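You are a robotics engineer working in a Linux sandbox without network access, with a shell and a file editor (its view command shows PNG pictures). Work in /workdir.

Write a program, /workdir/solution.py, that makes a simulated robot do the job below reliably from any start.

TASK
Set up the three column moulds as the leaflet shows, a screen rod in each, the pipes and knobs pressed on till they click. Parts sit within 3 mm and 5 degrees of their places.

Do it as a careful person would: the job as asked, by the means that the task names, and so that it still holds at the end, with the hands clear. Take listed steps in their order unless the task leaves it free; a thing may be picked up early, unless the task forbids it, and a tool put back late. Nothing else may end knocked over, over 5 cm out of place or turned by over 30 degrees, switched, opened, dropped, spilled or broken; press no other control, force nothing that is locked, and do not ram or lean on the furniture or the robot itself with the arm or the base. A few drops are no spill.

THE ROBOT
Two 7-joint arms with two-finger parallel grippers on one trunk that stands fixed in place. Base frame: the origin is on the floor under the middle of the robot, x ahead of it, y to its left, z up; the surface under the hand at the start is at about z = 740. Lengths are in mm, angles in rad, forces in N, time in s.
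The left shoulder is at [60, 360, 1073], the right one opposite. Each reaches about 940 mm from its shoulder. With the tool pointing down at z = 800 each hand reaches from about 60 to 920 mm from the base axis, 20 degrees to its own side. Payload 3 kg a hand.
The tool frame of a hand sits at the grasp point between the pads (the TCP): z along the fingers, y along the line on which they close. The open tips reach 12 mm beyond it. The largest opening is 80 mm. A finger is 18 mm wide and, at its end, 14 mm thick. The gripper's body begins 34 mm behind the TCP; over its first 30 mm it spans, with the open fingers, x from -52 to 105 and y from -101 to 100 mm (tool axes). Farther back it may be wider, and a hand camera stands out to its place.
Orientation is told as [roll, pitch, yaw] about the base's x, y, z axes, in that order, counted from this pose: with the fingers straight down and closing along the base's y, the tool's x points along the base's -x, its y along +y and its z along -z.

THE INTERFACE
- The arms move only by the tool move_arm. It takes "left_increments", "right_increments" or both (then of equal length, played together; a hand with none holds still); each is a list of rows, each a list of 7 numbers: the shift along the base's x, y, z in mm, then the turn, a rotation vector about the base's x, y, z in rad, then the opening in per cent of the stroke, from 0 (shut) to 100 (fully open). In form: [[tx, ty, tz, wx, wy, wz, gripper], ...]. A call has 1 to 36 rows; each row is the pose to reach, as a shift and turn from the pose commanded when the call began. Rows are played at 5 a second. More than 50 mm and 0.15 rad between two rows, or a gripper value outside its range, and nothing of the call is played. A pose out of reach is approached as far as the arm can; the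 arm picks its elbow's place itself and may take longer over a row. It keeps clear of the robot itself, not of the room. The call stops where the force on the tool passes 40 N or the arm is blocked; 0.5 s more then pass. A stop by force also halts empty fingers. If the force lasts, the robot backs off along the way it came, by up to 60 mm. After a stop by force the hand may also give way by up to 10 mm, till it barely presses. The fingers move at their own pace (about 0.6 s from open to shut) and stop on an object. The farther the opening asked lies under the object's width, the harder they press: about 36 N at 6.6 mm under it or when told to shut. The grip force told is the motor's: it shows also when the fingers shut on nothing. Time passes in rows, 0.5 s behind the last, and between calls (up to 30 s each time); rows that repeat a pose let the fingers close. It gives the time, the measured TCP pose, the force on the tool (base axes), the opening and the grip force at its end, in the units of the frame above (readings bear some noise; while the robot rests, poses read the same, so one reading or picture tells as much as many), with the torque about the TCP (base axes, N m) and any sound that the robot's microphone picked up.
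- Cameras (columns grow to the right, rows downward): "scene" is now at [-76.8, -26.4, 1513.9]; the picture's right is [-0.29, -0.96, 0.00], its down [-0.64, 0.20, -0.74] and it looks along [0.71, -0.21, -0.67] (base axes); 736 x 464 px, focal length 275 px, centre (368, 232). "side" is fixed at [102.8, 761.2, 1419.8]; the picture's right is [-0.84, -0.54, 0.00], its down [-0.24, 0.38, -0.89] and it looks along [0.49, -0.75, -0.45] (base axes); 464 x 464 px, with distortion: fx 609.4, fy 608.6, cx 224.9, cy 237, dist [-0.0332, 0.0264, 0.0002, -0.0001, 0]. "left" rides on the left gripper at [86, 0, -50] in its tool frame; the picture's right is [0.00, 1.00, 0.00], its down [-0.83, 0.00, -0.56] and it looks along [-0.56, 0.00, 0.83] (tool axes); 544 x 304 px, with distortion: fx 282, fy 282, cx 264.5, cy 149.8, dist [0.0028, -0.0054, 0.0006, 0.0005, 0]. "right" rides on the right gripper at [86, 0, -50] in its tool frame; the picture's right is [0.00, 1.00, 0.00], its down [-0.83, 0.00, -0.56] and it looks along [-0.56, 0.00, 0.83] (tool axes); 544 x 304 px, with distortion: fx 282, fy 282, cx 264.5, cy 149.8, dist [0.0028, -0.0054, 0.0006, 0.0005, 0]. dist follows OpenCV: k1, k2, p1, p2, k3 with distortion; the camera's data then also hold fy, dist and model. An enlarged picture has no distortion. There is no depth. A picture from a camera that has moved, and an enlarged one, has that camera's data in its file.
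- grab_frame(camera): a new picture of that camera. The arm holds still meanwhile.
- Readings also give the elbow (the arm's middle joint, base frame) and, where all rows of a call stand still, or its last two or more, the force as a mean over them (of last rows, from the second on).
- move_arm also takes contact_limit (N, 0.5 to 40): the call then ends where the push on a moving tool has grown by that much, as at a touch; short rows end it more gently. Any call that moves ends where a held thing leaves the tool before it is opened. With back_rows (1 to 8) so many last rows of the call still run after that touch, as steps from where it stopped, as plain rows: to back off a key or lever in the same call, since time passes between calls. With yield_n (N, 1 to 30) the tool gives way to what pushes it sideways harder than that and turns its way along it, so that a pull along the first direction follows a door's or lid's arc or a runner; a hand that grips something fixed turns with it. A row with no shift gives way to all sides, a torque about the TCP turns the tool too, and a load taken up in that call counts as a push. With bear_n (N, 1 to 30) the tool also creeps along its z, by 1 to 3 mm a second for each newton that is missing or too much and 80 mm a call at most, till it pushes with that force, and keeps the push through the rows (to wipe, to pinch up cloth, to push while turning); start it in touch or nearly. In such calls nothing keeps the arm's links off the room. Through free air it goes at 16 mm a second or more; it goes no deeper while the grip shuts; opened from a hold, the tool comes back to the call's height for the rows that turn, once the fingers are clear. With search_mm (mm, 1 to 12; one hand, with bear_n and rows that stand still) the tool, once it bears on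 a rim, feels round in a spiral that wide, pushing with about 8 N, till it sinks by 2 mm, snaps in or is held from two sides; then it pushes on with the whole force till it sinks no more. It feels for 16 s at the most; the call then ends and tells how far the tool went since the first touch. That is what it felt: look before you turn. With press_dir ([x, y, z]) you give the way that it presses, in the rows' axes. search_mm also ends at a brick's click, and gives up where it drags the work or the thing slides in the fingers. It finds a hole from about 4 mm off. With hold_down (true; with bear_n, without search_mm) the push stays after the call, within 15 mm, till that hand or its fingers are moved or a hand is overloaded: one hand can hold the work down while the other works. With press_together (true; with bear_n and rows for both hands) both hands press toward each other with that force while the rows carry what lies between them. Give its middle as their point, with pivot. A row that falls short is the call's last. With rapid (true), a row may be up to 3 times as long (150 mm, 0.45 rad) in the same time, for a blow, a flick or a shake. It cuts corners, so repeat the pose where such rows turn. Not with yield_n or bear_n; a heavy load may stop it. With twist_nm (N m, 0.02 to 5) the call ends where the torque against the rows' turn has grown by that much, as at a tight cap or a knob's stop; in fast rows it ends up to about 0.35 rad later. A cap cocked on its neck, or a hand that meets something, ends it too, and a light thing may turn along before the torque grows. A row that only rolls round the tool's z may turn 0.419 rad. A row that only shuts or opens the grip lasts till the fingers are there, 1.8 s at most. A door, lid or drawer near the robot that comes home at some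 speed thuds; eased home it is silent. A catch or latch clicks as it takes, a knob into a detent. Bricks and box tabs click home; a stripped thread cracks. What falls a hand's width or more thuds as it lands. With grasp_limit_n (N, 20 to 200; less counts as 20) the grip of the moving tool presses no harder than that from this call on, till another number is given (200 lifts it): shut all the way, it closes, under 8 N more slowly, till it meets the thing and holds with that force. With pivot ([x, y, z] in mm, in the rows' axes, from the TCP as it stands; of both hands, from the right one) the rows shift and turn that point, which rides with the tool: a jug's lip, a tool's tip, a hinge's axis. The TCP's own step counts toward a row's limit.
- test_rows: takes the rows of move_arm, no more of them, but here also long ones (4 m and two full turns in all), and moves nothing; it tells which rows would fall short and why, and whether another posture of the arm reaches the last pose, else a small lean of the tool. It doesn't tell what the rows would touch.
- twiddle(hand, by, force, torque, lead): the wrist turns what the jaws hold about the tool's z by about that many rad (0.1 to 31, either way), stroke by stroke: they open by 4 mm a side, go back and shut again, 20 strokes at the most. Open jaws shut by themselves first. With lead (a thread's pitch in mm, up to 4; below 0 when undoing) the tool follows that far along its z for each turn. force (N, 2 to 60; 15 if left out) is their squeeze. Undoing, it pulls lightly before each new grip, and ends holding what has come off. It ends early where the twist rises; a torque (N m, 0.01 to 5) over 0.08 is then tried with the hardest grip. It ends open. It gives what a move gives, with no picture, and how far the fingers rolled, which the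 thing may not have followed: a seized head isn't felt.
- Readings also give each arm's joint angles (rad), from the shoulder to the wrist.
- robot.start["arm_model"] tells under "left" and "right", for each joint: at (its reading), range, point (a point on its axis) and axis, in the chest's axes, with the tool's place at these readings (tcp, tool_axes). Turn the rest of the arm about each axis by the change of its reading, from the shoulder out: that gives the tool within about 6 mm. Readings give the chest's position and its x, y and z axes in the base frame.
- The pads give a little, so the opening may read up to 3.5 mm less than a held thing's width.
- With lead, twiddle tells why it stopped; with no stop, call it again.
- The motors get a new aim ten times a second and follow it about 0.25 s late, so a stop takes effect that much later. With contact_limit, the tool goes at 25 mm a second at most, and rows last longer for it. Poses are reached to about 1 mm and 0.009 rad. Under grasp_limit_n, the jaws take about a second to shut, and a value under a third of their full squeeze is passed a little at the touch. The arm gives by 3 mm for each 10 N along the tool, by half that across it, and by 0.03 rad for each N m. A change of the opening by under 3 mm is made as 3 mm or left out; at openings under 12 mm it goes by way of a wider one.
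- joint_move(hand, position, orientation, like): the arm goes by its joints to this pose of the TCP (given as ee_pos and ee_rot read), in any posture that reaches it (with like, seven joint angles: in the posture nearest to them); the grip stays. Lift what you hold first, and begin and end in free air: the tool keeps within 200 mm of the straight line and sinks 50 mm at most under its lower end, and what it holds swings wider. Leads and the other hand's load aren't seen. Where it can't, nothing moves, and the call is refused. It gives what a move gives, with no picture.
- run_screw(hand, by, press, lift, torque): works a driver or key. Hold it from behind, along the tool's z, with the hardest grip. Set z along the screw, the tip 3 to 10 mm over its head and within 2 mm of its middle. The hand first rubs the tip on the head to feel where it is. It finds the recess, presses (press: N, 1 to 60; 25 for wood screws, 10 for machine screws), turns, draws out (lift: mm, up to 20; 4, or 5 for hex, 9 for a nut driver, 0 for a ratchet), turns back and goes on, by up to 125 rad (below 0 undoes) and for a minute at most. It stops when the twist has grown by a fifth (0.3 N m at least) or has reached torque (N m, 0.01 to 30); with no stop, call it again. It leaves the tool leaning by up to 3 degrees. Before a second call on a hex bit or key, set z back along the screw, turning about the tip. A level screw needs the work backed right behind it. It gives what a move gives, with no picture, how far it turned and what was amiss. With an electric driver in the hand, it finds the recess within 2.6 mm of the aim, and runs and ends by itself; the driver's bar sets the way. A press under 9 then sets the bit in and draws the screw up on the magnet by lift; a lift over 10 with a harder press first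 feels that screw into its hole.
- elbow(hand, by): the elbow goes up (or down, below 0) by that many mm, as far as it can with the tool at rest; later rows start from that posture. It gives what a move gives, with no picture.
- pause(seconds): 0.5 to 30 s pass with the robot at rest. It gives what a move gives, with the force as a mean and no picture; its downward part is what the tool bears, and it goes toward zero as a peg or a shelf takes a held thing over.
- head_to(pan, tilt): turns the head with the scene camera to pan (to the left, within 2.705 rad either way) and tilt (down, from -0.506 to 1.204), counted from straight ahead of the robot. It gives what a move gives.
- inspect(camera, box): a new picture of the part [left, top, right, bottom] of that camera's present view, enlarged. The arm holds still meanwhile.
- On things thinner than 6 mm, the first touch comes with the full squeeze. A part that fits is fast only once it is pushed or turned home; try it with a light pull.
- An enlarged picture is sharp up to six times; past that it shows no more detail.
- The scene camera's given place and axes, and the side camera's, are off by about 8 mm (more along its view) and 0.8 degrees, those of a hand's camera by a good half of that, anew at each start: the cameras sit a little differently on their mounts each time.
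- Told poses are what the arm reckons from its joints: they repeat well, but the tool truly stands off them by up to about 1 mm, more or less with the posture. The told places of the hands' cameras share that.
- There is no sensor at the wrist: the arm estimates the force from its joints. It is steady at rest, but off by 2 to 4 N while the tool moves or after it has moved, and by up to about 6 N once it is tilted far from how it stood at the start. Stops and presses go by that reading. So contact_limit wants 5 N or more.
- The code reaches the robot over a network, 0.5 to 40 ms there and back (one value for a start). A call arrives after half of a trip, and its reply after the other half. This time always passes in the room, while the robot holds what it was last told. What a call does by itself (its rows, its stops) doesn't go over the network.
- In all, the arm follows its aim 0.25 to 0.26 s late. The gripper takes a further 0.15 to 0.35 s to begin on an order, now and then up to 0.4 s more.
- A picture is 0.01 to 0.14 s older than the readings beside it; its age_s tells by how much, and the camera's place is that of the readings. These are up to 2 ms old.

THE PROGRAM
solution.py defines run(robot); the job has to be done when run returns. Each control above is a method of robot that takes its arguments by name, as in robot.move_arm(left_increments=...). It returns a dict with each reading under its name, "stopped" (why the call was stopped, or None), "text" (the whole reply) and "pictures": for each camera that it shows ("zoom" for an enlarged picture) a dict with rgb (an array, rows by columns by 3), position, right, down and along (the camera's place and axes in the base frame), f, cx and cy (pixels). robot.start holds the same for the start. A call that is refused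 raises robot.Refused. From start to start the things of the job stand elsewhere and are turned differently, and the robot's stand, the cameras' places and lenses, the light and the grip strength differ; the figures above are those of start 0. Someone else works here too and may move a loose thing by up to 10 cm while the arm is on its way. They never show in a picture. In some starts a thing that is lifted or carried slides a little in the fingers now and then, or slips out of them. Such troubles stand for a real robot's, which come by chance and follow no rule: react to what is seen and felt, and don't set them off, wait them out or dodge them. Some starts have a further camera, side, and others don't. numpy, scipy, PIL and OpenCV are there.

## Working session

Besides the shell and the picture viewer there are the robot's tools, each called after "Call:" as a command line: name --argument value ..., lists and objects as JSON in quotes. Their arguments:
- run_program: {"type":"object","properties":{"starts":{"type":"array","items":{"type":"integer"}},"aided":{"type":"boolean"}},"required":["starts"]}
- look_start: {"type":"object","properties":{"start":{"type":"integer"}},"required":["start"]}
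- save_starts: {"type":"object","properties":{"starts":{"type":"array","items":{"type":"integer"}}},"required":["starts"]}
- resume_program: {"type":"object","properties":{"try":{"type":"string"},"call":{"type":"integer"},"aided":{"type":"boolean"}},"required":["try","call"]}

Start 0 reads:
t: 0.0
left_ee_pos: [593.9, 123.1, 1104.2]
left_ee_rot: [0.0, 0.0, 0.0]
left_force: [0.0, 0.0, 0.0]
left_ft_torque: [0.0, 0.0, 0.0]
left_gripper_width: 79.9
left_gripper_force: 0.1
left_joint angles: [0.319, 0.087, 0.101, 1.873, -0.01, 1.182, 0.424]
left_elbow: [161.0, 317.9, 1381.1]
right_ee_pos: [531.1, -328.7, 1044.3]
right_ee_rot: [-0.002, 0.0, -0.002]
right_force: [0.0, 0.0, 0.0]
right_ft_torque: [0.0, 0.0, 0.0]
right_gripper_width: 79.9
right_gripper_force: 0.0
right_joint angles: [-0.017, -0.194, 0.082, 2.361, 0.017, 0.974, 0.054]
right_elbow: [80.0, -354.1, 1399.0]
chest position: [-0.0, -0.0, 1072.9]
chest axes: [[1.0, 0.0, 0.0], [0.0, 1.0, 0.0], [0.0, 0.0, 1.0]]
head pan, tilt: [-0.295, 0.738]
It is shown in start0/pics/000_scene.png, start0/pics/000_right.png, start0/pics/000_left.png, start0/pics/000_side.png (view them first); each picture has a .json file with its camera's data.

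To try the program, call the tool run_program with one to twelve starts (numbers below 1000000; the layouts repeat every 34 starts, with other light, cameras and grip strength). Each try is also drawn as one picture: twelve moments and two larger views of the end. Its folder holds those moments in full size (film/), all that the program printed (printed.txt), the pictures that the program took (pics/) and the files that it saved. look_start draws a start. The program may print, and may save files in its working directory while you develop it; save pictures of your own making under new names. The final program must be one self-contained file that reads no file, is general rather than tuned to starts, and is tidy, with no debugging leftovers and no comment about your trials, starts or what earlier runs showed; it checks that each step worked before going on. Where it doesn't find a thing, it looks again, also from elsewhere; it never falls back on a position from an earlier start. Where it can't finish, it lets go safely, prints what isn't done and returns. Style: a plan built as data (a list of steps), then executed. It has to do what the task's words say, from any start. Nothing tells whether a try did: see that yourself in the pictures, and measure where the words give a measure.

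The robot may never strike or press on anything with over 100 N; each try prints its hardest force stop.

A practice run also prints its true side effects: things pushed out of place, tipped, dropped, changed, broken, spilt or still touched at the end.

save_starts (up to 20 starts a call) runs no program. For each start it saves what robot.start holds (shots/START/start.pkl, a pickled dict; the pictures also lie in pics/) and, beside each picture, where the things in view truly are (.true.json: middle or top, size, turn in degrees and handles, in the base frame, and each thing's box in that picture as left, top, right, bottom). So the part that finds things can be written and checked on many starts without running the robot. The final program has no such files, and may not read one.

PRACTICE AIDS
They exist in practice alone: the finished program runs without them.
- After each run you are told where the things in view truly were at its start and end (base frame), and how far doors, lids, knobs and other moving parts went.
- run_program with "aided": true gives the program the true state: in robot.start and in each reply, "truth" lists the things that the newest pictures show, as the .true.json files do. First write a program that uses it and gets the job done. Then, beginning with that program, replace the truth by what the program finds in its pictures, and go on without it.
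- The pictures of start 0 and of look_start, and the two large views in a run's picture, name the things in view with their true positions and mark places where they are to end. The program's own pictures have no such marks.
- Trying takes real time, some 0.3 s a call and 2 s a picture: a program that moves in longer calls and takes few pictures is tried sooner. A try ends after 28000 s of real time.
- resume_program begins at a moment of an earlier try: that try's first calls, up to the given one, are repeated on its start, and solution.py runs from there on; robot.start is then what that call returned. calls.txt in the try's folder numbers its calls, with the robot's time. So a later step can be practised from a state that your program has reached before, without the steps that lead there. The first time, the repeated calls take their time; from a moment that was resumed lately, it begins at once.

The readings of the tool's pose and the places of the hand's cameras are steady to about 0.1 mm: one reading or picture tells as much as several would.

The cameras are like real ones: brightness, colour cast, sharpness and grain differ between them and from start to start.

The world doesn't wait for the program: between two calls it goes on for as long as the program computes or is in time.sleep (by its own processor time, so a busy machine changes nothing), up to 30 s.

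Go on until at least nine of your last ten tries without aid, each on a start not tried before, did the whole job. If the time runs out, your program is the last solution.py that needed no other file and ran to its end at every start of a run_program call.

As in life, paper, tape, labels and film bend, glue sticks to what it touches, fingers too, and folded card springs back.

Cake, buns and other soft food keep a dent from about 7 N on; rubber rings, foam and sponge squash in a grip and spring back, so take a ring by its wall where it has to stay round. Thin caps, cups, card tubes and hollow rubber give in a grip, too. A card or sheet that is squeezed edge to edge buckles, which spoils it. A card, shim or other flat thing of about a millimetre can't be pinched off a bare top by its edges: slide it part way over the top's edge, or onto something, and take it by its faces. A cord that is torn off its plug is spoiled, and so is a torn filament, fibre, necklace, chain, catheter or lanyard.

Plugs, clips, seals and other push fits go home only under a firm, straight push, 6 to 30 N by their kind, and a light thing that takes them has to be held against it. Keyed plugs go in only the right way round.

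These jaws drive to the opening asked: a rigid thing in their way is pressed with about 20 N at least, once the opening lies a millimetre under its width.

```bash
cd /workdir && ls -laR . | head -60 && for f in start0/pics/*.json; do echo $f; cat $f; echo; done; nproc; free -g; python3 -V
```

```text
.:
total 16
drwxr-xr-x  4 agent agent 4096 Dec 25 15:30 .
drwxr-xr-x 22 root  root  4096 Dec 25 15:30 ..
drwxr-xr-x  2 agent agent 4096 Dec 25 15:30 pics
drwxr-xr-x  3 agent agent 4096 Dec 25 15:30 start0

./pics:
total 8
drwxr-xr-x 2 agent agent 4096 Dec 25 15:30 .
drwxr-xr-x 4 agent agent 4096 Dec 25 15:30 ..

./start0:
total 12
drwxr-xr-x 3 agent agent 4096 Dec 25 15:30 .
drwxr-xr-x 4 agent agent 4096 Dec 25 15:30 ..
drwxr-xr-x 2 agent agent 4096 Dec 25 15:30 pics

./start0/pics:
total 1316
drwxr-xr-x 2 agent agent   4096 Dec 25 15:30 .
drwxr-xr-x 3 agent agent   4096 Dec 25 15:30 ..
-rw-r--r-- 1 agent agent    273 Jan  1  1970 000_left.json
-rw-r--r-- 1 agent agent 230634 Jan  1  1970 000_left.png
-rw-r--r-- 1 agent agent    273 Jan  1  1970 000_right.json
-rw-r--r-- 1 agent agent 230195 Jan  1  1970 000_right.png
-rw-r--r-- 1 agent agent    196 Jan  1  1970 000_scene.json
-rw-r--r-- 1 agent agent 515417 Jan  1  1970 000_scene.png
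-rw-r--r-- 1 agent agent    276 Jan  1  1970 000_side.json
-rw-r--r-- 1 agent agent 337293 Jan  1  1970 000_side.png
start0/pics/000_left.json
{"position": [507.9, 122.6, 1155.2], "right": [0.0004, 1.0, -0.0004], "down": [0.8275, -0.0001, 0.5615], "along": [0.5615, -0.0005, -0.8275], "f": 282.0, "cx": 264.5, "cy": 149.8, "fy": 282.0, "dist": [0.0028, -0.0054, 0.0006, 0.0005, 0], "model": "radial", "age_s": 0.024}
start0/pics/000_right.json
{"position": [444.3, -328.5, 1095.4], "right": [0.0007, 1.0, -0.0016], "down": [0.8273, 0.0003, 0.5618], "along": [0.5618, -0.0018, -0.8273], "f": 282.0, "cx": 264.5, "cy": 149.8, "fy": 282.0, "dist": [0.0028, -0.0054, 0.0006, 0.0005, 0], "model": "radial", "age_s": 0.048}
start0/pics/000_scene.json
{"position": [-76.8, -26.4, 1513.9], "right": [-0.2902, -0.957, 0.0], "down": [-0.6444, 0.1954, -0.7393], "along": [0.7075, -0.2145, -0.6733], "f": 275.1, "cx": 368.0, "cy": 232.0, "age_s": 0.033}
start0/pics/000_side.json
{"position": [102.8, 761.2, 1419.8], "right": [-0.8395, -0.5433, 0.0], "down": [-0.2444, 0.3777, -0.8931], "along": [0.4852, -0.7498, -0.4498], "f": 609.4, "cx": 224.9, "cy": 237.0, "fy": 608.6, "dist": [-0.0332, 0.0264, 0.0002, -0.0001, 0], "model": "radial", "age_s": 0.031}
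2
               total        used        free      shared  buff/cache   available
Mem:               3           0           3           0           0           3
Swap:              0           0           0
Python 3.13.15
```

View /workdir/start0/pics/000_scene.png

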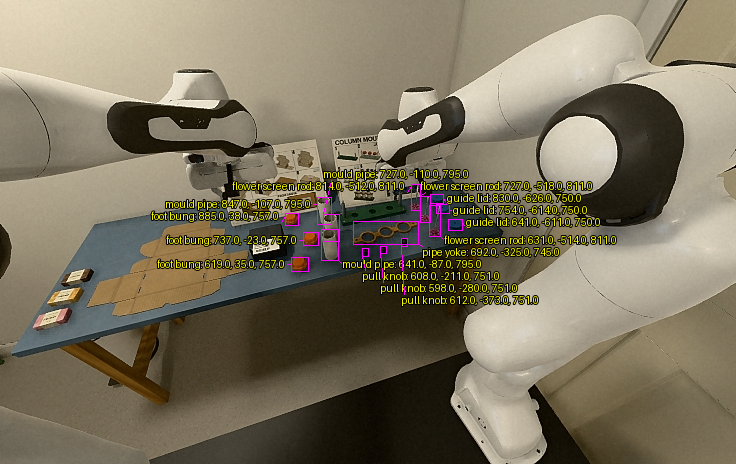

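View /workdir/start0/pics/000_right.png

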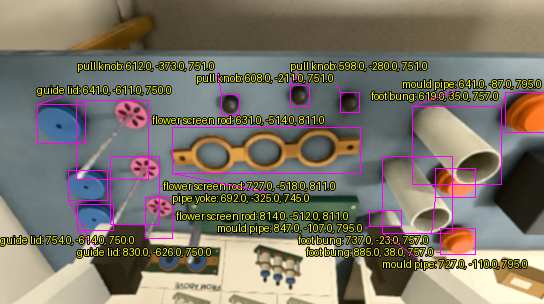

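View /workdir/start0/pics/000_left.png

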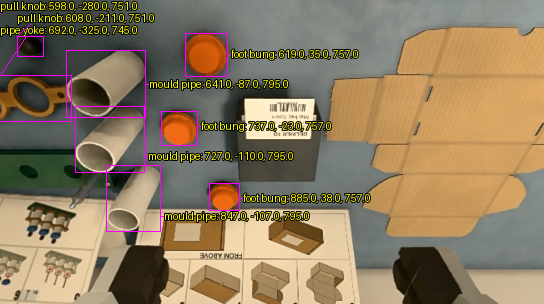

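View /workdir/start0/pics/000_side.png

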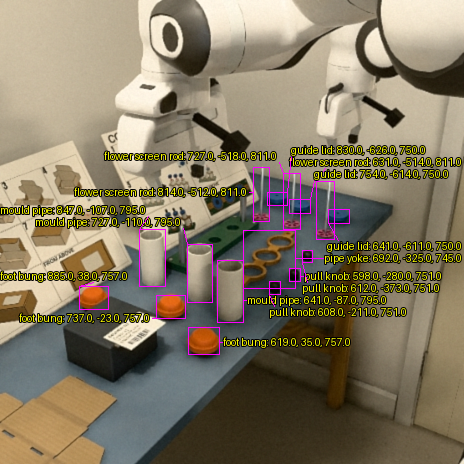

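Call:
save_starts --starts '[0,1,2,3,4,5,6,7,8,9,10,11,12,13,14,15,16,17,18,19]'

```text
shots/0: start.pkl, pics/000_scene.true.json, pics/000_right.true.json, pics/000_left.true.json, pics/000_side.true.json
shots/1: start.pkl, pics/000_scene.true.json, pics/000_right.true.json, pics/000_left.true.json, pics/000_side.true.json
shots/2: start.pkl, pics/000_scene.true.json, pics/000_right.true.json, pics/000_left.true.json, pics/000_side.true.json
shots/3: start.pkl, pics/000_scene.true.json, pics/000_right.true.json, pics/000_left.true.json, pics/000_side.true.json
shots/4: start.pkl, pics/000_scene.true.json, pics/000_right.true.json, pics/000_left.true.json, pics/000_side.true.json
shots/5: start.pkl, pics/000_scene.true.json, pics/000_right.true.json, pics/000_left.true.json, pics/000_side.true.json
shots/6: start.pkl, pics/000_scene.true.json, pics/000_right.true.json, pics/000_left.true.json, pics/000_side.true.json
shots/7: start.pkl, pics/000_scene.true.json, pics/000_right.true.json, pics/000_left.true.json, pics/000_side.true.json
shots/8: start.pkl, pics/000_scene.true.json, pics/000_right.true.json, pics/000_left.true.json, pics/000_side.true.json
shots/9: start.pkl, pics/000_scene.true.json, pics/000_right.true.json, pics/000_left.true.json, pics/000_side.true.json
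shots/10: start.pkl, pics/000_scene.true.json, pics/000_right.true.json, pics/000_left.true.json, pics/000_side.true.json
shots/11: start.pkl, pics/000_scene.true.json, pics/000_right.true.json, pics/000_left.true.json, pics/000_side.true.json
shots/12: start.pkl, pics/000_scene.true.json, pics/000_right.true.json, pics/000_left.true.json, pics/000_side.true.json
shots/13: start.pkl, pics/000_scene.true.json, pics/000_right.true.json, pics/000_left.true.json, pics/000_side.true.json
shots/14: start.pkl, pics/000_scene.true.json, pics/000_right.true.json, pics/000_left.true.json, pics/000_side.true.json
shots/15: start.pkl, pics/000_scene.true.json, pics/000_right.true.json, pics/000_left.true.json, pics/000_side.true.json
shots/16: start.pkl, pics/000_scene.true.json, pics/000_right.true.json, pics/000_left.true.json, pics/000_side.true.json
shots/17: start.pkl, pics/000_scene.true.json, pics/000_right.true.json, pics/000_left.true.json, pics/000_side.true.json
shots/18: start.pkl, pics/000_scene.true.json, pics/000_right.true.json, pics/000_left.true.json, pics/000_side.true.json
shots/19: start.pkl, pics/000_scene.true.json, pics/000_right.true.json, pics/000_left.true.json, pics/000_side.true.json
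```

Call:
look_start --start 1

```text
t: 0.0
left_ee_pos: [408.2, 44.4, 1077.3]
left_ee_rot: [0.0, 0.0, 0.0]
left_force: [0.0, 0.0, 0.0]
left_ft_torque: [0.0, 0.0, 0.0]
left_gripper_width: 79.9
left_gripper_force: 0.1
left_joint angles: [0.618, -0.237, 0.112, 2.316, 0.031, 1.061, 0.712]
left_elbow: [59.0, 348.8, 1399.0]
right_ee_pos: [584.0, -353.8, 1125.3]
right_ee_rot: [0.0, 0.0, 0.0]
right_force: [0.0, 0.0, 0.0]
right_ft_torque: [0.0, 0.0, 0.0]
right_gripper_width: 79.9
right_gripper_force: 0.2
right_joint angles: [0.01, -0.106, 0.002, 2.053, 0.0, 1.196, 0.012]
right_elbow: [107.9, -359.0, 1396.1]
chest position: [0.1, 0.0, 1073.0]
chest axes: [[1.0, 0.0, 0.0], [0.0, 1.0, 0.0], [0.0, 0.0, 1.0]]
head pan, tilt: [-0.246, 0.738]
pictures: runs/002_start1/pics/000_scene.png, runs/002_start1/pics/000_right.png, runs/002_start1/pics/000_left.png, runs/002_start1/pics/000_side.png
```

```bash
cd /workdir && cat shots/0/pics/000_scene.true.json; echo; python3 -c "
import pickle
d=pickle.load(open('shots/0/start.pkl','rb'))
for k,v in d.items():
    if k!='pictures': print(k, repr(v)[:3000])
print({k:{a:(b if a!='rgb' else b.shape) for a,b in v.items()} for k,v in d['pictures'].items()})
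"
```

```text
{"time_s": 0.0, "things": [{"name": "foot bung", "centre": [619.0, 35.0, 757.0], "size": [56.0, 56.0, 34.0], "yaw": -112.0, "tilt": 0, "foot_top_z": [740.0, 774.0], "box": [291, 257, 308, 271]}, {"name": "flower screen rod", "centre": [631.0, -514.0, 811.0], "size": [43.0, 43.0, 142.0], "yaw": -110.0, "tilt": 0, "foot_top_z": [740.0, 882.0], "box": [429, 205, 440, 236]}, {"name": "guide lid", "centre": [641.0, -611.0, 750.0], "size": [56.0, 56.0, 20.0], "yaw": -61.0, "tilt": 0, "foot_top_z": [740.0, 760.0], "box": [448, 219, 462, 230]}, {"name": "foot bung", "centre": [737.0, -23.0, 757.0], "size": [56.0, 56.0, 34.0], "yaw": -91.0, "tilt": 0, "foot_top_z": [740.0, 774.0], "box": [303, 232, 318, 245]}, {"name": "flower screen rod", "centre": [727.0, -518.0, 811.0], "size": [43.0, 43.0, 142.0], "yaw": -84.0, "tilt": 0, "foot_top_z": [740.0, 882.0], "box": [420, 196, 430, 222]}, {"name": "guide lid", "centre": [754.0, -614.0, 750.0], "size": [56.0, 56.0, 20.0], "yaw": -88.0, "tilt": 0, "foot_top_z": [740.0, 760.0], "box": [436, 204, 449, 213]}, {"name": "foot bung", "centre": [885.0, 38.0, 757.0], "size": [56.0, 56.0, 34.0], "yaw": -83.0, "tilt": 0, "foot_top_z": [740.0, 774.0], "box": [285, 213, 298, 225]}, {"name": "flower screen rod", "centre": [814.0, -512.0, 811.0], "size": [43.0, 43.0, 142.0], "yaw": -106.0, "tilt": 0, "foot_top_z": [740.0, 882.0], "box": [411, 184, 420, 210]}, {"name": "guide lid", "centre": [830.0, -626.0, 750.0], "size": [56.0, 56.0, 20.0], "yaw": -91.0, "tilt": 0, "foot_top_z": [740.0, 760.0], "box": [430, 194, 443, 203]}, {"name": "pipe yoke", "centre": [692.0, -325.0, 745.0], "size": [282.0, 64.0, 10.0], "yaw": -85.0, "tilt": 0, "foot_top_z": [740.0, 750.0], "box": [353, 221, 418, 244]}, {"name": "mould pipe", "centre": [641.0, -87.0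, 795.0], "size": [50.0, 49.0, 110.0], "yaw": 27.0, "tilt": 0, "foot_top_z": [740.0, 850.0], "box": [321, 229, 338, 260]}, {"name": "pull knob", "centre": [608.0, -211.0, 751.0], "size": [23.0, 23.0, 22.0], "yaw": 18.0, "tilt": 0, "foot_top_z": [740.0, 762.0], "box": [362, 248, 368, 256]}, {"name": "mould pipe", "centre": [727.0, -110.0, 795.0], "size": [50.0, 49.0, 110.0], "yaw": 2.0, "tilt": 0, "foot_top_z": [740.0, 850.0], "box": [323, 214, 339, 241]}, {"name": "pull knob", "centre": [598.0, -280.0, 751.0], "size": [23.0, 23.0, 22.0], "yaw": -6.0, "tilt": 0, "foot_top_z": [740.0, 762.0], "box": [380, 246, 386, 253]}, {"name": "mould pipe", "centre": [847.0, -107.0, 795.0], "size": [50.0, 49.0, 110.0], "yaw": 19.0, "tilt": 0, "foot_top_z": [740.0, 850.0], "box": [317, 197, 331, 224]}, {"name": "pull knob", "centre": [612.0, -373.0, 751.0], "size": [23.0, 23.0, 22.0], "yaw": -5.0, "tilt": 0, "foot_top_z": [740.0, 762.0], "box": [401, 238, 407, 246]}]}
stopped None
text 't: 0.0\nleft_ee_pos: [593.9, 123.1, 1104.2]\nleft_ee_rot: [0.0, 0.0, 0.0]\nleft_force: [0.0, 0.0, 0.0]\nleft_ft_torque: [0.0, 0.0, 0.0]\nleft_gripper_width: 79.9\nleft_gripper_force: 0.1\nleft_joint angles: [0.319, 0.087, 0.101, 1.873, -0.01, 1.182, 0.424]\nleft_elbow: [161.0, 317.9, 1381.1]\nright_ee_pos: [531.1, -328.7, 1044.3]\nright_ee_rot: [-0.002, 0.0, -0.002]\nright_force: [0.0, 0.0, 0.0]\nright_ft_torque: [0.0, 0.0, 0.0]\nright_gripper_width: 79.9\nright_gripper_force: 0.0\nright_joint angles: [-0.017, -0.194, 0.082, 2.361, 0.017, 0.974, 0.054]\nright_elbow: [80.0, -354.1, 1399.0]\nchest position: [-0.0, -0.0, 1072.9]\nchest axes: [[1.0, 0.0, 0.0], [0.0, 1.0, 0.0], [0.0, 0.0, 1.0]]\nhead pan, tilt: [-0.295, 0.738]'
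t 0.0
left_ee_pos [593.9, 123.1, 1104.2]
left_ee_rot [0.0, 0.0, 0.0]
left_force [0.0, 0.0, 0.0]
left_ft_torque [0.0, 0.0, 0.0]
left_gripper_width 79.9
left_gripper_force 0.1
left_joint angles [0.319, 0.087, 0.101, 1.873, -0.01, 1.182, 0.424]
left_elbow [161.0, 317.9, 1381.1]
right_ee_pos [531.1, -328.7, 1044.3]
right_ee_rot [-0.002, 0.0, -0.002]
right_force [0.0, 0.0, 0.0]
right_ft_torque [0.0, 0.0, 0.0]
right_gripper_width 79.9
right_gripper_force 0.0
right_joint angles [-0.017, -0.194, 0.082, 2.361, 0.017, 0.974, 0.054]
right_elbow [80.0, -354.1, 1399.0]
chest position [-0.0, -0.0, 1072.9]
chest axes [[1.0, 0.0, 0.0], [0.0, 1.0, 0.0], [0.0, 0.0, 1.0]]
head pan, tilt [-0.295, 0.738]
arm_model {'left': {'at': [0.31957, 0.08674, 0.10175, 1.87326, -0.0096, 1.18246, 0.42377], 'range': [[-2.86234, 2.86234], [-1.72788, 1.72788], [-2.86234, 2.86234], [0.10472, 3.03687], [-2.86234, 2.86234], [-0.57596, 3.12414], [-3.64774, 2.07694]], 'point': [[60.0, 360.0, 0.0], [60.0, 360.0, 0.0], [86.0, 351.4, 314.8], [161.0, 317.8, 307.7], [513.6, 159.3, 238.5], [513.6, 159.3, 238.5], [593.8, 123.1, 131.4]], 'axis': [[0.0, 0.0, -1.0], [0.3141, 0.9494, 0.0], [-0.0823, 0.0272, -0.9962], [0.4085, 0.9127, -0.0088], [-0.8433, 0.3811, 0.3791], [0.4119, 0.9113, 0.0002], [0.0003, -0.0003, 1.0]], 'slides': [False, False, False, False, False, False, False], 'tcp': [593.8, 123.1, 31.4], 'tool_axes': [[-1.0, 0.0007, 0.0003], [0.0007, 1.0, 0.0003], [-0.0003, 0.0003, -1.0]]}, 'right': {'at': [-0.01763, -0.19443, 0.08133, 2.36161, 0.0178, 0.97389, 0.05323], 'range': [[-2.86234, 2.86234], [-1.72788, 1.72788], [-2.86234, 2.86234], [0.10472, 3.03687], [-2.86234, 2.86234], [-0.57596, 3.12414], [-3.64774, 2.07694]], 'point': [[60.0, -360.0, 0.0], [60.0, -360.0, 0.0], [-1.0, -358.9, 310.0], [79.7, -353.6, 325.9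], [443.1, -333.3, 178.3], [443.1, -333.3, 178.3], [531.0, -328.8, 71.3]], 'axis': [[0.0, 0.0, 1.0], [0.0175, 0.9998, 0.0], [-0.1932, 0.0034, 0.9812], [-0.0622, 0.9979, -0.0157], [0.826, 0.0426, -0.5621], [-0.0522, 0.9986, -0.0009], [0.0, -0.0009, -1.0]], 'slides': [False, False, False, False, False, False, False], 'tcp': [531.0, -328.9, -28.7], 'tool_axes': [[-1.0, 0.001, 0.0], [0.001, 1.0, -0.0009], [0.0, -0.0009, -1.0]]}}
{'scene': {'position': array([ -76.8,  -26.4, 1513.9]), 'right': array([-0.2902, -0.957 ,  0.    ]), 'down': array([-0.6444,  0.1954, -0.7393]), 'along': array([ 0.7075, -0.2145, -0.6733]), 'f': 275.1, 'cx': 368.0, 'cy': 232.0, 'age_s': 0.033, 'rgb': (464, 736, 3)}, 'right': {'position': array([ 444.3, -328.5, 1095.4]), 'right': array([ 7.0e-04,  1.0e+00, -1.6e-03]), 'down': array([8.273e-01, 3.000e-04, 5.618e-01]), 'along': array([ 0.5618, -0.0018, -0.8273]), 'f': 282.0, 'cx': 264.5, 'cy': 149.8, 'fy': 282.0, 'dist': array([ 0.0028, -0.0054,  0.0006,  0.0005,  0.    ]), 'model': 'radial', 'age_s': 0.048, 'rgb': (304, 544, 3)}, 'left': {'position': array([ 507.9,  122.6, 1155.2]), 'right': array([ 4.e-04,  1.e+00, -4.e-04]), 'down': array([ 8.275e-01, -1.000e-04,  5.615e-01]), 'along': array([ 5.615e-01, -5.000e-04, -8.275e-01]), 'f': 282.0, 'cx': 264.5, 'cy': 149.8, 'fy': 282.0, 'dist': array([ 0.0028, -0.0054,  0.0006,  0.0005,  0.    ]), 'model': 'radial', 'age_s': 0.024, 'rgb': (304, 544, 3)}, 'side': {'position': array([ 102.8,  761.2, 1419.8]), 'right': array([-0.8395, -0.5433,  0.    ]), 'down': array([-0.2444,  0.3777, -0.8931]), 'along': array([ 0.4852, -0.7498, -0.4498]), 'f': 609.4, 'cx': 224.9, 'cy': 237.0, 'fy': 608.6, 'dist': array([-0.0332,  0.0264,  0.0002, -0.0001,  0.    ]), 'model': 'radial', 'age_s': 0.031, 'rgb': (464, 464, 3)}}
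```

View /workdir/runs/002_start1/pics/000_scene.png

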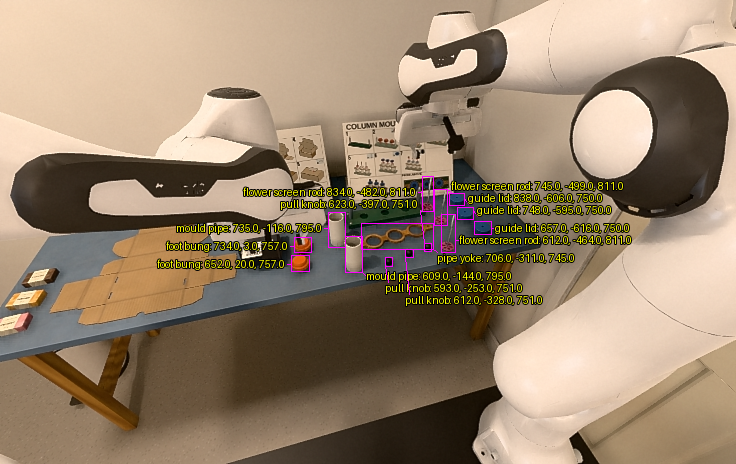

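```bash
cd /workdir && cat > solution.py <<'EOF'
import numpy as np
from PIL import Image
def run(robot):
    r = robot.move_arm(right_increments=[[-25*i,0,10*i,0,0,0,100] for i in range(1,7)], left_increments=[[-20*i,25*i,0,0,0,0,100] for i in range(1,7)])
    print(r['text'])
    print(r['pictures'].keys())
    r = robot.grab_frame(camera='scene')
    r = robot.inspect(camera='scene', box=[320,125,440,215])
    print(r['text'])
    r = robot.inspect(camera='scene', box=[270,170,470,290])
    r = robot.move_arm(right_increments=[[25*i,0,-10*i,0,-0.1*i,0,100] for i in range(1,7)])
    print(r['text'])
    r = robot.grab_frame(camera='right')
    r = robot.inspect(camera='right', box=[130,0,400,200])
EOF
```

```text
(no output)
```

Call:
run_program --starts '[0]' --aided true

```text
start 0: the program ran to its end; ended at 4 s after 7 calls; force stops 0; side effects: none; picture: runs/003_start0/film.png
truly, at the start (base frame, mm): foot bung middle [619.0, 35.0, 757.0], turned -112.0 degrees; flower screen rod middle [631.0, -514.0, 811.0], turned -110.0 degrees; guide lid middle [641.0, -611.0, 750.0], turned -61.0 degrees; foot bung middle [737.0, -23.0, 757.0], turned -91.0 degrees; flower screen rod middle [727.0, -518.0, 811.0], turned -84.0 degrees; guide lid middle [754.0, -614.0, 750.0], turned -88.0 degrees; foot bung middle [885.0, 38.0, 757.0], turned -83.0 degrees; flower screen rod middle [814.0, -512.0, 811.0], turned -106.0 degrees; guide lid middle [830.0, -626.0, 750.0], turned -91.0 degrees; pipe yoke middle [692.0, -325.0, 745.0], turned -85.0 degrees; mould pipe middle [641.0, -87.0, 795.0], turned 27.0 degrees; pull knob middle [608.0, -211.0, 751.0], turned 18.0 degrees; mould pipe middle [727.0, -110.0, 795.0], turned 2.0 degrees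; pull knob middle [598.0, -280.0, 751.0], turned -6.0 degrees; mould pipe middle [847.0, -107.0, 795.0], turned 19.0 degrees; pull knob middle [612.0, -373.0, 751.0], turned -5.0 degrees
truly, at the end (base frame, mm): foot bung middle [619.0, 35.0, 757.0], turned -112.0 degrees; flower screen rod middle [631.0, -514.0, 811.0], turned -110.0 degrees; guide lid middle [641.0, -611.0, 750.0], turned -61.0 degrees; foot bung middle [737.0, -23.0, 757.0], turned -91.0 degrees; flower screen rod middle [727.0, -518.0, 811.0], turned -84.0 degrees; guide lid middle [754.0, -614.0, 750.0], turned -88.0 degrees; foot bung middle [885.0, 38.0, 757.0], turned -83.0 degrees; flower screen rod middle [814.0, -512.0, 811.0], turned -106.0 degrees; guide lid middle [830.0, -626.0, 750.0], turned -91.0 degrees; pipe yoke middle [692.0, -325.0, 745.0], turned -85.0 degrees; mould pipe middle [641.0, -87.0, 795.0], turned 27.0 degrees; pull knob middle [608.0, -211.0, 751.0], turned 18.0 degrees; mould pipe middle [727.0, -110.0, 795.0], turned 2.0 degrees; pull knob middle [598.0, -280.0, 751.0], turned -6.0 degrees; mould pipe middle [847.0, -107.0, 795.0], turned 19.0 degrees; pull knob middle [612.0, -373.0, 751.0], turned -5.0 degrees
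t: 1.9
left_ee_pos: [473.4, 273.5, 1104.0]
left_ee_rot: [0.0, 0.0, 0.0]
left_force: [0.2, 0.9, 0.4]
left_ft_torque: [0.04, -0.01, 0.17]
left_gripper_width: 79.9
left_gripper_force: 0.1
left_joint angles: [0.222, -0.405, -0.014, 2.407, -0.005, 1.14, 0.209]
left_elbow: [12.2, 372.1, 1396.0]
right_ee_pos: [380.1, -328.8, 1103.9]
right_ee_rot: [-0.002, -0.002, -0.002]
right_force: [0.6, -0.8, 1.7]
right_ft_torque: [0.13, 0.15, -0.02]
right_gripper_width: 79.9
right_gripper_force: 0.1
right_joint angles: [0.014, -0.756, 0.072, 2.66, 0.051, 1.234, 0.051]
right_elbow: [-97.1, -356.0, 1359.2]
left joints allow a turn about the tool's z of: [4.712, -2.793]
right joints allow a turn about the tool's z of: [2.967, -4.712]
chest position: [-0.3, -0.0, 1072.9]
chest axes: [[1.0, 0.0, 0.0002], [0.0, 1.0, 0.0], [-0.0002, 0.0, 1.0]]
head pan, tilt: [-0.295, 0.738]
dict_keys([])
5.15 times; it has an f, cx and cy of its own
t: 3.8
left_ee_pos: [473.7, 273.2, 1104.1]
left_ee_rot: [0.0, 0.0, 0.0]
left_force: [-0.1, 0.7, -0.5]
left_ft_torque: [0.05, -0.02, 0.08]
left_gripper_width: 79.9
left_gripper_force: 0.0
left_joint angles: [0.222, -0.405, -0.012, 2.405, -0.005, 1.141, 0.211]
left_elbow: [13.0, 372.0, 1395.9]
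right_ee_pos: [530.7, -328.9, 1044.1]
right_ee_rot: [0.0, -0.6, 0.0]
right_force: [0.4, 0.7, -1.1]
right_ft_torque: [-0.21, 0.18, -0.03]
right_gripper_width: 79.9
right_gripper_force: 0.0
right_joint angles: [-0.052, -0.365, 0.131, 2.777, 0.0, 0.129, 0.082]
right_elbow: [24.1, -346.9, 1396.9]
right joints allow a turn about the tool's z of: [2.793, -4.538]
chest position: [0.2, -0.1, 1072.9]
chest axes: [[1.0, 0.0001, -0.0002], [-0.0001, 1.0, 0.0001], [0.0002, -0.0001, 1.0]]
head pan, tilt: [-0.295, 0.738]
```

```bash
cd /workdir && find runs/003_start0 -type f | xargs ls -la; cat runs/003_start0/calls.txt
```

```text
-rw-r--r-- 1 agent agent     120 Jan  1  1970 runs/003_start0/calls.txt
-rw-r--r-- 1 agent agent 1027611 Jan  1  1970 runs/003_start0/film.png
-rw-r--r-- 1 agent agent  275393 Jan  1  1970 runs/003_start0/film/00_0s.png
-rw-r--r-- 1 agent agent  275393 Jan  1  1970 runs/003_start0/film/01_0s.png
-rw-r--r-- 1 agent agent  275393 Jan  1  1970 runs/003_start0/film/02_0s.png
-rw-r--r-- 1 agent agent  270023 Jan  1  1970 runs/003_start0/film/03_2s.png
-rw-r--r-- 1 agent agent  270023 Jan  1  1970 runs/003_start0/film/04_2s.png
-rw-r--r-- 1 agent agent  270023 Jan  1  1970 runs/003_start0/film/05_2s.png
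-rw-r--r-- 1 agent agent  270023 Jan  1  1970 runs/003_start0/film/06_2s.png
-rw-r--r-- 1 agent agent  270023 Jan  1  1970 runs/003_start0/film/07_2s.png
-rw-r--r-- 1 agent agent  270023 Jan  1  1970 runs/003_start0/film/08_2s.png
-rw-r--r-- 1 agent agent  269210 Jan  1  1970 runs/003_start0/film/09_4s.png
-rw-r--r-- 1 agent agent  269210 Jan  1  1970 runs/003_start0/film/10_4s.png
-rw-r--r-- 1 agent agent  269210 Jan  1  1970 runs/003_start0/film/11_4s.png
-rw-r--r-- 1 agent agent     273 Jan  1  1970 runs/003_start0/pics/000_left.json
-rw-r--r-- 1 agent agent  224685 Jan  1  1970 runs/003_start0/pics/000_left.png
-rw-r--r-- 1 agent agent     273 Jan  1  1970 runs/003_start0/pics/000_right.json
-rw-r--r-- 1 agent agent  210366 Jan  1  1970 runs/003_start0/pics/000_right.png
-rw-r--r-- 1 agent agent     196 Jan  1  1970 runs/003_start0/pics/000_scene.json
-rw-r--r-- 1 agent agent  520183 Jan  1  1970 runs/003_start0/pics/000_scene.png
-rw-r--r-- 1 agent agent     276 Jan  1  1970 runs/003_start0/pics/000_side.json
-rw-r--r-- 1 agent agent  326452 Jan  1  1970 runs/003_start0/pics/000_side.png
-rw-r--r-- 1 agent agent     196 Jan  1  1970 runs/003_start0/pics/002_scene.json
-rw-r--r-- 1 agent agent  521281 Jan  1  1970 runs/003_start0/pics/002_scene.png
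-rw-r--r-- 1 agent agent     197 Jan  1  1970 runs/003_start0/pics/003_zoom.json
-rw-r--r-- 1 agent agent  538330 Jan  1  1970 runs/003_start0/pics/003_zoom.png
-rw-r--r-- 1 agent agent     197 Jan  1  1970 runs/003_start0/pics/004_zoom.json
-rw-r--r-- 1 agent agent  533614 Jan  1  1970 runs/003_start0/pics/004_zoom.png
-rw-r--r-- 1 agent agent     272 Jan  1  1970 runs/003_start0/pics/006_right.json
-rw-r--r-- 1 agent agent  221578 Jan  1  1970 runs/003_start0/pics/006_right.png
-rw-r--r-- 1 agent agent     194 Jan  1  1970 runs/003_start0/pics/007_zoom.json
-rw-r--r-- 1 agent agent  219703 Jan  1  1970 runs/003_start0/pics/007_zoom.png
-rw-r--r-- 1 agent agent    1726 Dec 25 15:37 runs/003_start0/printed.txt
-rw-r--r-- 1 agent agent     660 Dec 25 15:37 runs/003_start0/solution.py
1 1.9 s move_arm
2 1.9 s grab_frame
3 1.9 s inspect
4 1.9 s inspect
5 3.8 s move_arm
6 3.8 s grab_frame
7 3.8 s inspect
```

View /workdir/runs/003_start0/pics/003_zoom.png

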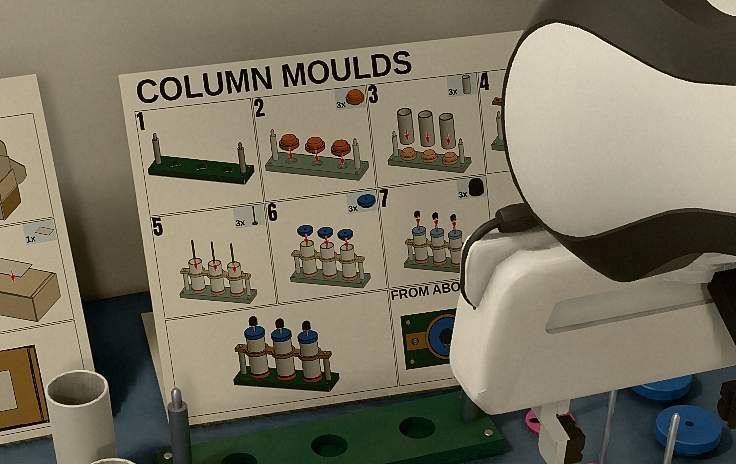

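View /workdir/runs/003_start0/pics/004_zoom.png

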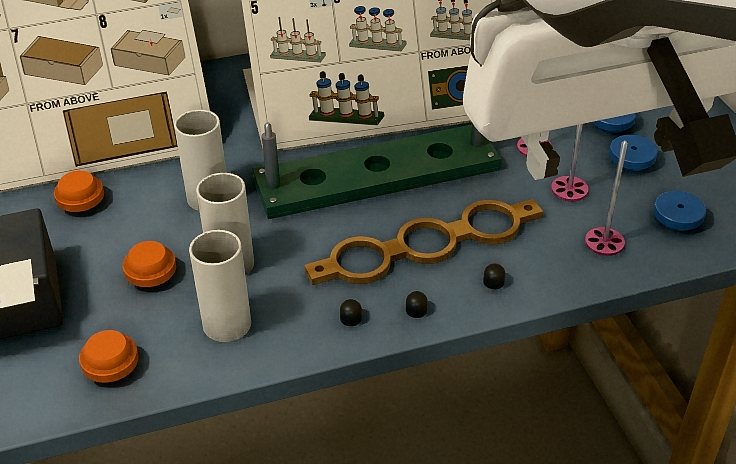

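View /workdir/runs/003_start0/film.png

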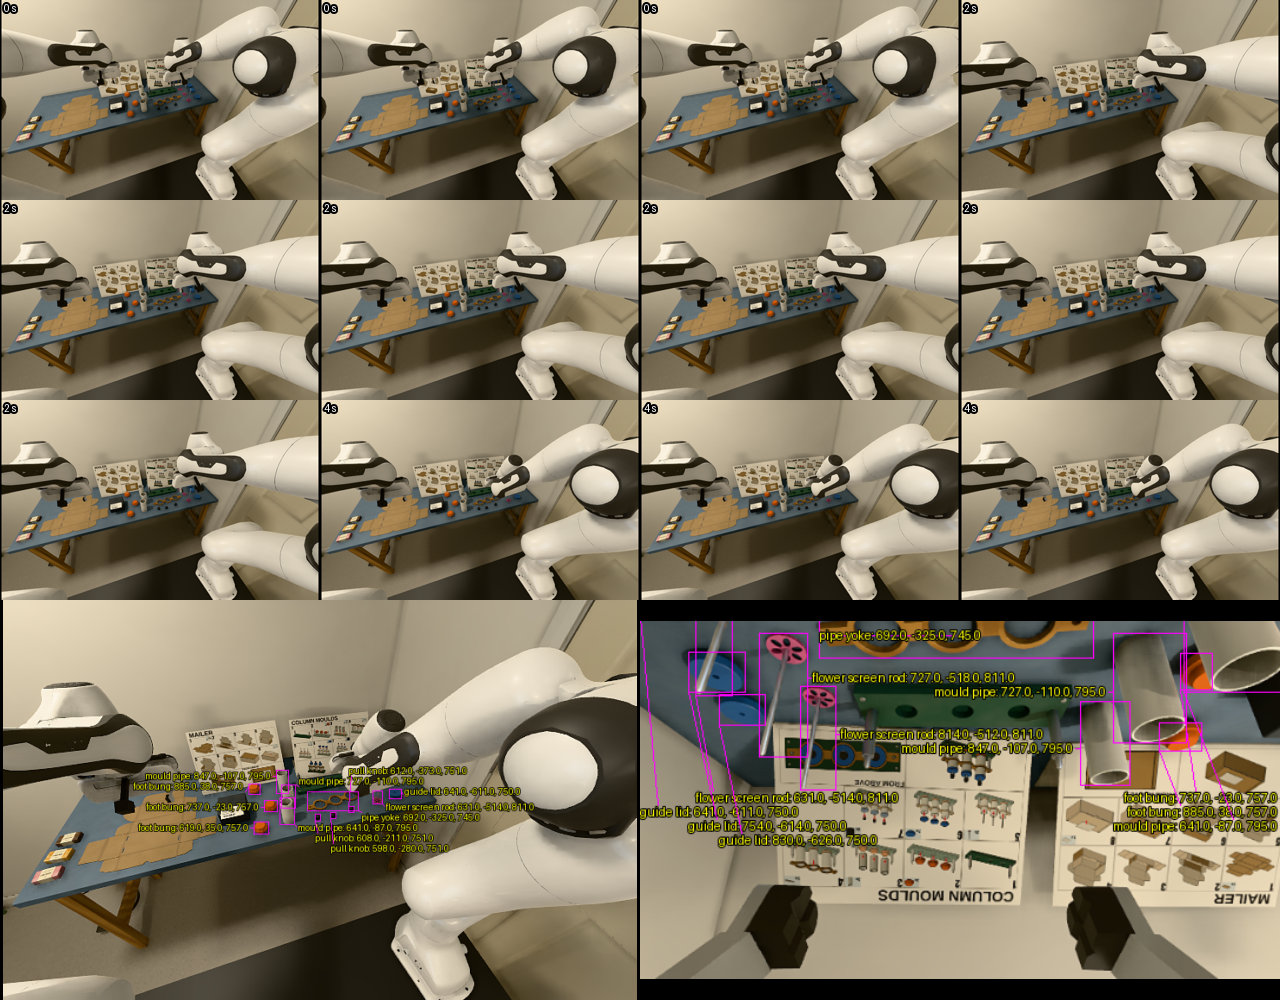

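View /workdir/runs/003_start0/pics/006_right.png

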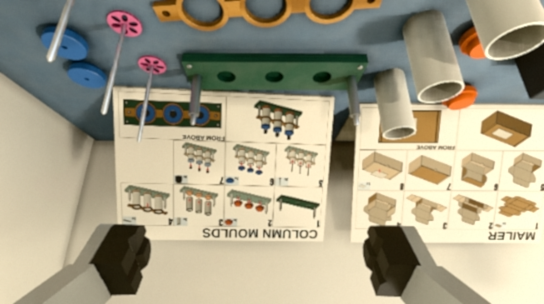

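```bash
cd /workdir && cat > lay.py <<'EOF'
import json,glob,pickle,sys
import numpy as np
for s in range(34):
    fs=glob.glob(f'shots/{s}/pics/*.true.json')
    if not fs: continue
    th={}
    for f in fs:
        for t in json.load(open(f))['things']:
            th[(t['name'],tuple(t['centre']))]=t
    d=pickle.load(open(f'shots/{s}/start.pkl','rb'))
    print(s, list(d['pictures']), d['left_ee_pos'], d['right_ee_pos'], d['head pan, tilt'], d['pictures']['scene']['position'], d['pictures']['scene']['f'], d['pictures']['right']['f'], d['chest position'])
    by={}
    for (n,c),t in th.items(): by.setdefault(n,[]).append(t)
    out=''
    for n,l in sorted(by.items()):
        out+=' '+n.split()[-1]+' '+' '.join('(%d,%d)'%tuple(t['centre'][:2]) for t in sorted(l,key=lambda t:t['centre']))+(' y%d'%l[0]['yaw'] if 'yoke' in n else '')+(' %s z%s'%(l[0]['size'],l[0]['foot_top_z']) if s<0 else '')
    print('   ',out)
    sz={n:(tuple(l[0]['size']),tuple(l[0]['foot_top_z'])) for n,l in by.items()}
    if s==0 or any(sz[n]!=sz0.get(n) for n in sz): print('   ',{n:v for n,v in sz.items() if s==0 or v!=sz0.get(n)})
    if s==0: sz0=sz
EOF
python3 lay.py
```

```text
0 ['scene', 'right', 'left', 'side'] [593.9, 123.1, 1104.2] [531.1, -328.7, 1044.3] [-0.295, 0.738] [ -76.8  -26.4 1513.9] 275.1 282.0 [-0.0, -0.0, 1072.9]
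     rod (631,-514) (727,-518) (814,-512) bung (619,35) (737,-23) (885,38) lid (641,-611) (754,-614) (830,-626) pipe (641,-87) (727,-110) (847,-107) yoke (692,-325) y-85 knob (598,-280) (608,-211) (612,-373)
    {'foot bung': ((56.0, 56.0, 34.0), (740.0, 774.0)), 'flower screen rod': ((43.0, 43.0, 142.0), (740.0, 882.0)), 'guide lid': ((56.0, 56.0, 20.0), (740.0, 760.0)), 'pipe yoke': ((282.0, 64.0, 10.0), (740.0, 750.0)), 'mould pipe': ((50.0, 49.0, 110.0), (740.0, 850.0)), 'pull knob': ((23.0, 23.0, 22.0), (740.0, 762.0))}
1 ['scene', 'right', 'left', 'side'] [408.2, 44.4, 1077.3] [584.0, -353.8, 1125.3] [-0.246, 0.738] [ -75.7  -22.1 1513.8] 326.4 282.0 [0.1, 0.0, 1073.0]
     rod (612,-464) (745,-499) (834,-482) bung (652,20) (734,3) (884,32) lid (657,-616) (748,-595) (838,-606) pipe (609,-144) (735,-116) (849,-65) yoke (706,-311) y-84 knob (593,-253) (612,-328) (623,-397)
2 ['scene', 'right', 'left', 'side'] [522.9, 96.1, 1124.3] [420.8, -297.1, 1094.1] [-0.225, 0.721] [ -74.4  -20.5 1515.5] 324.0 282.0 [0.1, 0.0, 1073.0]
     rod (650,-484) (706,-553) (829,-488) bung (643,-3) (733,26) (839,-3) lid (644,-663) (744,-631) (823,-586) pipe (611,-170) (754,-95) (861,-137) yoke (733,-341) y-88 knob (586,-373) (612,-284) (702,-169)
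3 ['scene', 'right', 'left', 'side'] [663.0, 180.0, 1133.3] [454.9, -289.0, 1100.3] [-0.328, 0.757] [ -78.6  -29.1 1512.2] 342.5 282.0 [-0.1, 0.0, 1073.1]
     rod (635,-460) (639,-537) (807,-536) bung (621,18) (731,-13) (859,-7) lid (637,-656) (726,-616) (825,-623) pipe (627,-83) (737,-108) (840,-121) yoke (736,-308) y-89 knob (591,-214) (639,-369) (670,-193)
4 ['scene', 'right', 'left', 'side'] [578.7, 145.7, 1112.0] [530.0, -443.4, 1038.7] [-0.471, 0.62] [ -78.2  -43.7 1525. ] 315.0 282.0 [-0.1, 0.1, 1072.8]
     rod (604,-423) (693,-505) (796,-563) bung (635,13) (727,18) (857,-8) lid (622,-602) (746,-648) (854,-637) pipe (644,-88) (758,-119) (835,-88) yoke (703,-314) y-80 knob (598,-370) (598,-311) (603,-244)
5 ['scene', 'right', 'left', 'side'] [406.2, 60.7, 1077.7] [444.2, -307.9, 1051.7] [-0.319, 0.719] [ -76.6  -28.9 1515.6] 353.6 282.0 [-0.0, 0.2, 1073.1]
     rod (656,-547) (753,-513) (849,-498) bung (657,-25) (735,16) (833,-8) lid (606,-636) (732,-618) (838,-613) pipe (667,-106) (758,-94) (849,-103) yoke (700,-328) y-91 knob (597,-341) (622,-205) (623,-263)
6 ['scene', 'right', 'left', 'side'] [634.5, 111.7, 1050.0] [492.4, -416.5, 1052.1] [-0.25, 0.73] [ -75.3  -22.6 1514.6] 337.9 282.0 [0.1, -0.0, 1073.1]
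     rod (637,-464) (737,-536) (815,-489) bung (614,10) (745,3) (866,-14) lid (634,-588) (659,-673) (814,-651) pipe (650,-75) (727,-111) (860,-113) yoke (714,-339) y-87 knob (602,-347) (630,-293) (643,-233)
7 ['scene', 'right', 'left', 'side'] [406.1, 58.0, 1063.9] [471.4, -284.8, 1074.8] [-0.182, 0.747] [ -74.8  -16.4 1513. ] 348.1 282.0 [0.1, 0.1, 1072.9]
     rod (648,-446) (707,-532) (840,-506) bung (620,40) (711,-26) (833,-24) lid (659,-621) (755,-655) (865,-595) pipe (627,-155) (716,-100) (809,-107) yoke (741,-308) y-92 knob (591,-231) (618,-318) (659,-390)
8 ['scene', 'right', 'left', 'side'] [407.0, 53.3, 1064.7] [550.1, -371.1, 1032.4] [-0.253, 0.735] [ -75.5  -22.9 1514.2] 381.9 282.0 [-0.0, -0.0, 1072.9]
     rod (607,-445) (697,-518) (786,-487) bung (631,-1) (712,24) (825,-9) lid (629,-612) (735,-628) (821,-585) pipe (654,-118) (735,-88) (840,-118) yoke (695,-316) y-95 knob (600,-179) (608,-308) (616,-357)
9 ['scene', 'right', 'left', 'side'] [545.6, 111.4, 1106.6] [238.1, -611.1, 1066.6] [-0.23, 0.744] [ -75.5  -20.7 1513.4] 328.5 282.0 [0.0, -0.0, 1073.1]
     rod (625,-507) (708,-518) (794,-520) bung (627,11) (744,-12) (836,18) lid (642,-613) (727,-610) (824,-603) pipe (649,-72) (745,-106) (816,-122) yoke (724,-318) y-83 knob (588,-334) (595,-235) (641,-221)
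10 ['scene', 'right', 'left', 'side'] [516.9, 146.5, 1063.5] [450.3, -328.5, 1035.7] [-0.225, 0.726] [ -74.5  -20.6 1515. ] 291.6 282.0 [0.0, -0.1, 1073.3]
     rod (611,-507) (640,-438) (756,-501) bung (630,16) (724,-31) (868,18) lid (655,-600) (752,-692) (833,-630) pipe (612,-98) (735,-109) (869,-63) yoke (723,-308) y-89 knob (589,-265) (622,-329) (645,-233)
11 ['scene', 'right', 'left', 'side'] [406.1, 58.9, 1073.3] [237.4, -611.9, 1026.6] [-0.278, 0.723] [ -75.7  -25.2 1515.2] 293.6 282.0 [-0.1, 0.2, 1073.1]
     rod (612,-456) (716,-515) (846,-482) bung (636,33) (738,-11) (869,-6) lid (654,-614) (731,-635) (817,-659) pipe (595,-133) (670,-107) (882,-104) yoke (739,-312) y-80 knob (609,-233) (645,-363) (653,-240)
12 ['scene', 'right', 'left', 'side'] [569.3, 125.5, 1038.0] [473.7, -274.0, 1025.6] [-0.218, 0.726] [ -74.4  -19.9 1514.9] 361.7 282.0 [0.1, -0.1, 1073.0]
     rod (608,-476) (759,-531) (826,-532) bung (618,-22) (757,13) (836,17) lid (651,-609) (745,-634) (834,-654) pipe (602,-158) (704,-82) (813,-71) yoke (726,-325) y-101 knob (593,-422) (596,-229) (605,-349)
13 ['scene', 'right', 'left', 'side'] [408.5, 40.1, 1050.9] [533.0, -394.5, 1026.1] [-0.201, 0.737] [ -74.6  -18.2 1514.1] 331.6 282.0 [-0.1, -0.1, 1073.1]
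     rod (611,-457) (717,-493) (808,-490) bung (607,0) (689,22) (831,-8) lid (641,-665) (755,-588) (832,-656) pipe (624,-147) (749,-115) (828,-124) yoke (712,-313) y-89 knob (604,-342) (610,-295) (685,-134)
14 ['scene', 'right', 'left', 'side'] [500.8, 128.1, 1098.9] [561.6, -360.7, 1033.8] [-0.524, 0.792] [ -87.5  -44.2 1509. ] 300.2 282.0 [-0.1, -0.1, 1072.9]
     rod (634,-522) (735,-520) (820,-483) bung (604,-1) (714,-24) (869,22) lid (615,-607) (735,-603) (824,-630) pipe (601,-150) (692,-127) (840,-114) yoke (703,-337) y-101 knob (582,-314) (595,-437) (611,-229)
15 ['scene', 'right', 'left', 'side'] [685.9, 106.5, 1103.9] [515.6, -408.3, 1128.7] [-0.349, 0.77] [ -79.8  -30.7 1511.1] 350.3 282.0 [0.1, -0.1, 1072.9]
     rod (643,-505) (734,-492) (809,-511) bung (613,1) (743,-6) (840,18) lid (634,-591) (724,-646) (829,-623) pipe (618,-190) (718,-119) (869,-90) yoke (742,-312) y-90 knob (589,-266) (595,-314) (646,-261)
16 ['scene', 'right', 'left', 'side'] [685.8, 126.6, 1063.6] [444.0, -371.7, 1043.4] [-0.236, 0.738] [ -75.3  -21.3 1513.9] 301.8 282.0 [-0.1, 0.1, 1073.1]
     rod (626,-460) (689,-527) (857,-520) bung (655,12) (736,25) (874,-1) lid (637,-630) (747,-600) (852,-611) pipe (621,-72) (712,-103) (804,-105) yoke (740,-321) y-84 knob (594,-335) (598,-263) (663,-329)
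17 ['scene', 'right', 'left', 'side'] [408.5, 40.9, 1058.2] [472.6, -307.4, 1094.3] [-0.215, 0.73] [ -74.6  -19.5 1514.6] 276.7 282.0 [-0.2, -0.0, 1072.9]
     rod (618,-471) (708,-523) (862,-514) bung (603,-22) (734,-11) (815,20) lid (747,-693) (753,-592) (855,-623) pipe (622,-136) (725,-96) (813,-128) yoke (705,-333) y-87 knob (601,-322) (611,-394) (615,-234)
18 ['scene', 'right', 'left', 'side'] [593.6, 147.8, 1043.5] [500.6, -401.2, 1118.2] [-0.328, 0.75] [ -78.4  -29.3 1512.6] 279.6 282.0 [-0.0, 0.2, 1072.9]
     rod (665,-487) (756,-514) (881,-563) bung (605,15) (693,2) (797,-10) lid (607,-611) (700,-617) (807,-597) pipe (598,-139) (703,-100) (879,-117) yoke (740,-295) y-83 knob (621,-199) (624,-246) (641,-415)
19 ['scene', 'right', 'left', 'side'] [670.7, 123.6, 1054.3] [517.9, -327.9, 1025.9] [-0.375, 0.686] [ -76.9  -34.3 1518.6] 276.7 282.0 [0.0, -0.1, 1073.1]
     rod (624,-449) (750,-525) (841,-511) bung (617,26) (716,10) (861,11) lid (641,-595) (730,-609) (837,-658) pipe (619,-141) (701,-113) (773,-80) yoke (702,-338) y-90 knob (592,-221) (608,-350) (621,-262)
```

```bash
cd /workdir && python3 -c "
import pickle,numpy as np
from PIL import Image
ims=[]
for s in range(20):
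    d=pickle.load(open(f'shots/{s}/start.pkl','rb'))
    ims.append(d['pictures']['scene']['rgb'][90:330,180:540])
rows=[np.hstack(ims[i:i+4]) for i in range(0,20,4)]
Image.fromarray(np.vstack(rows)).save('pics/m.png')
"
```

```text
(no output)
```

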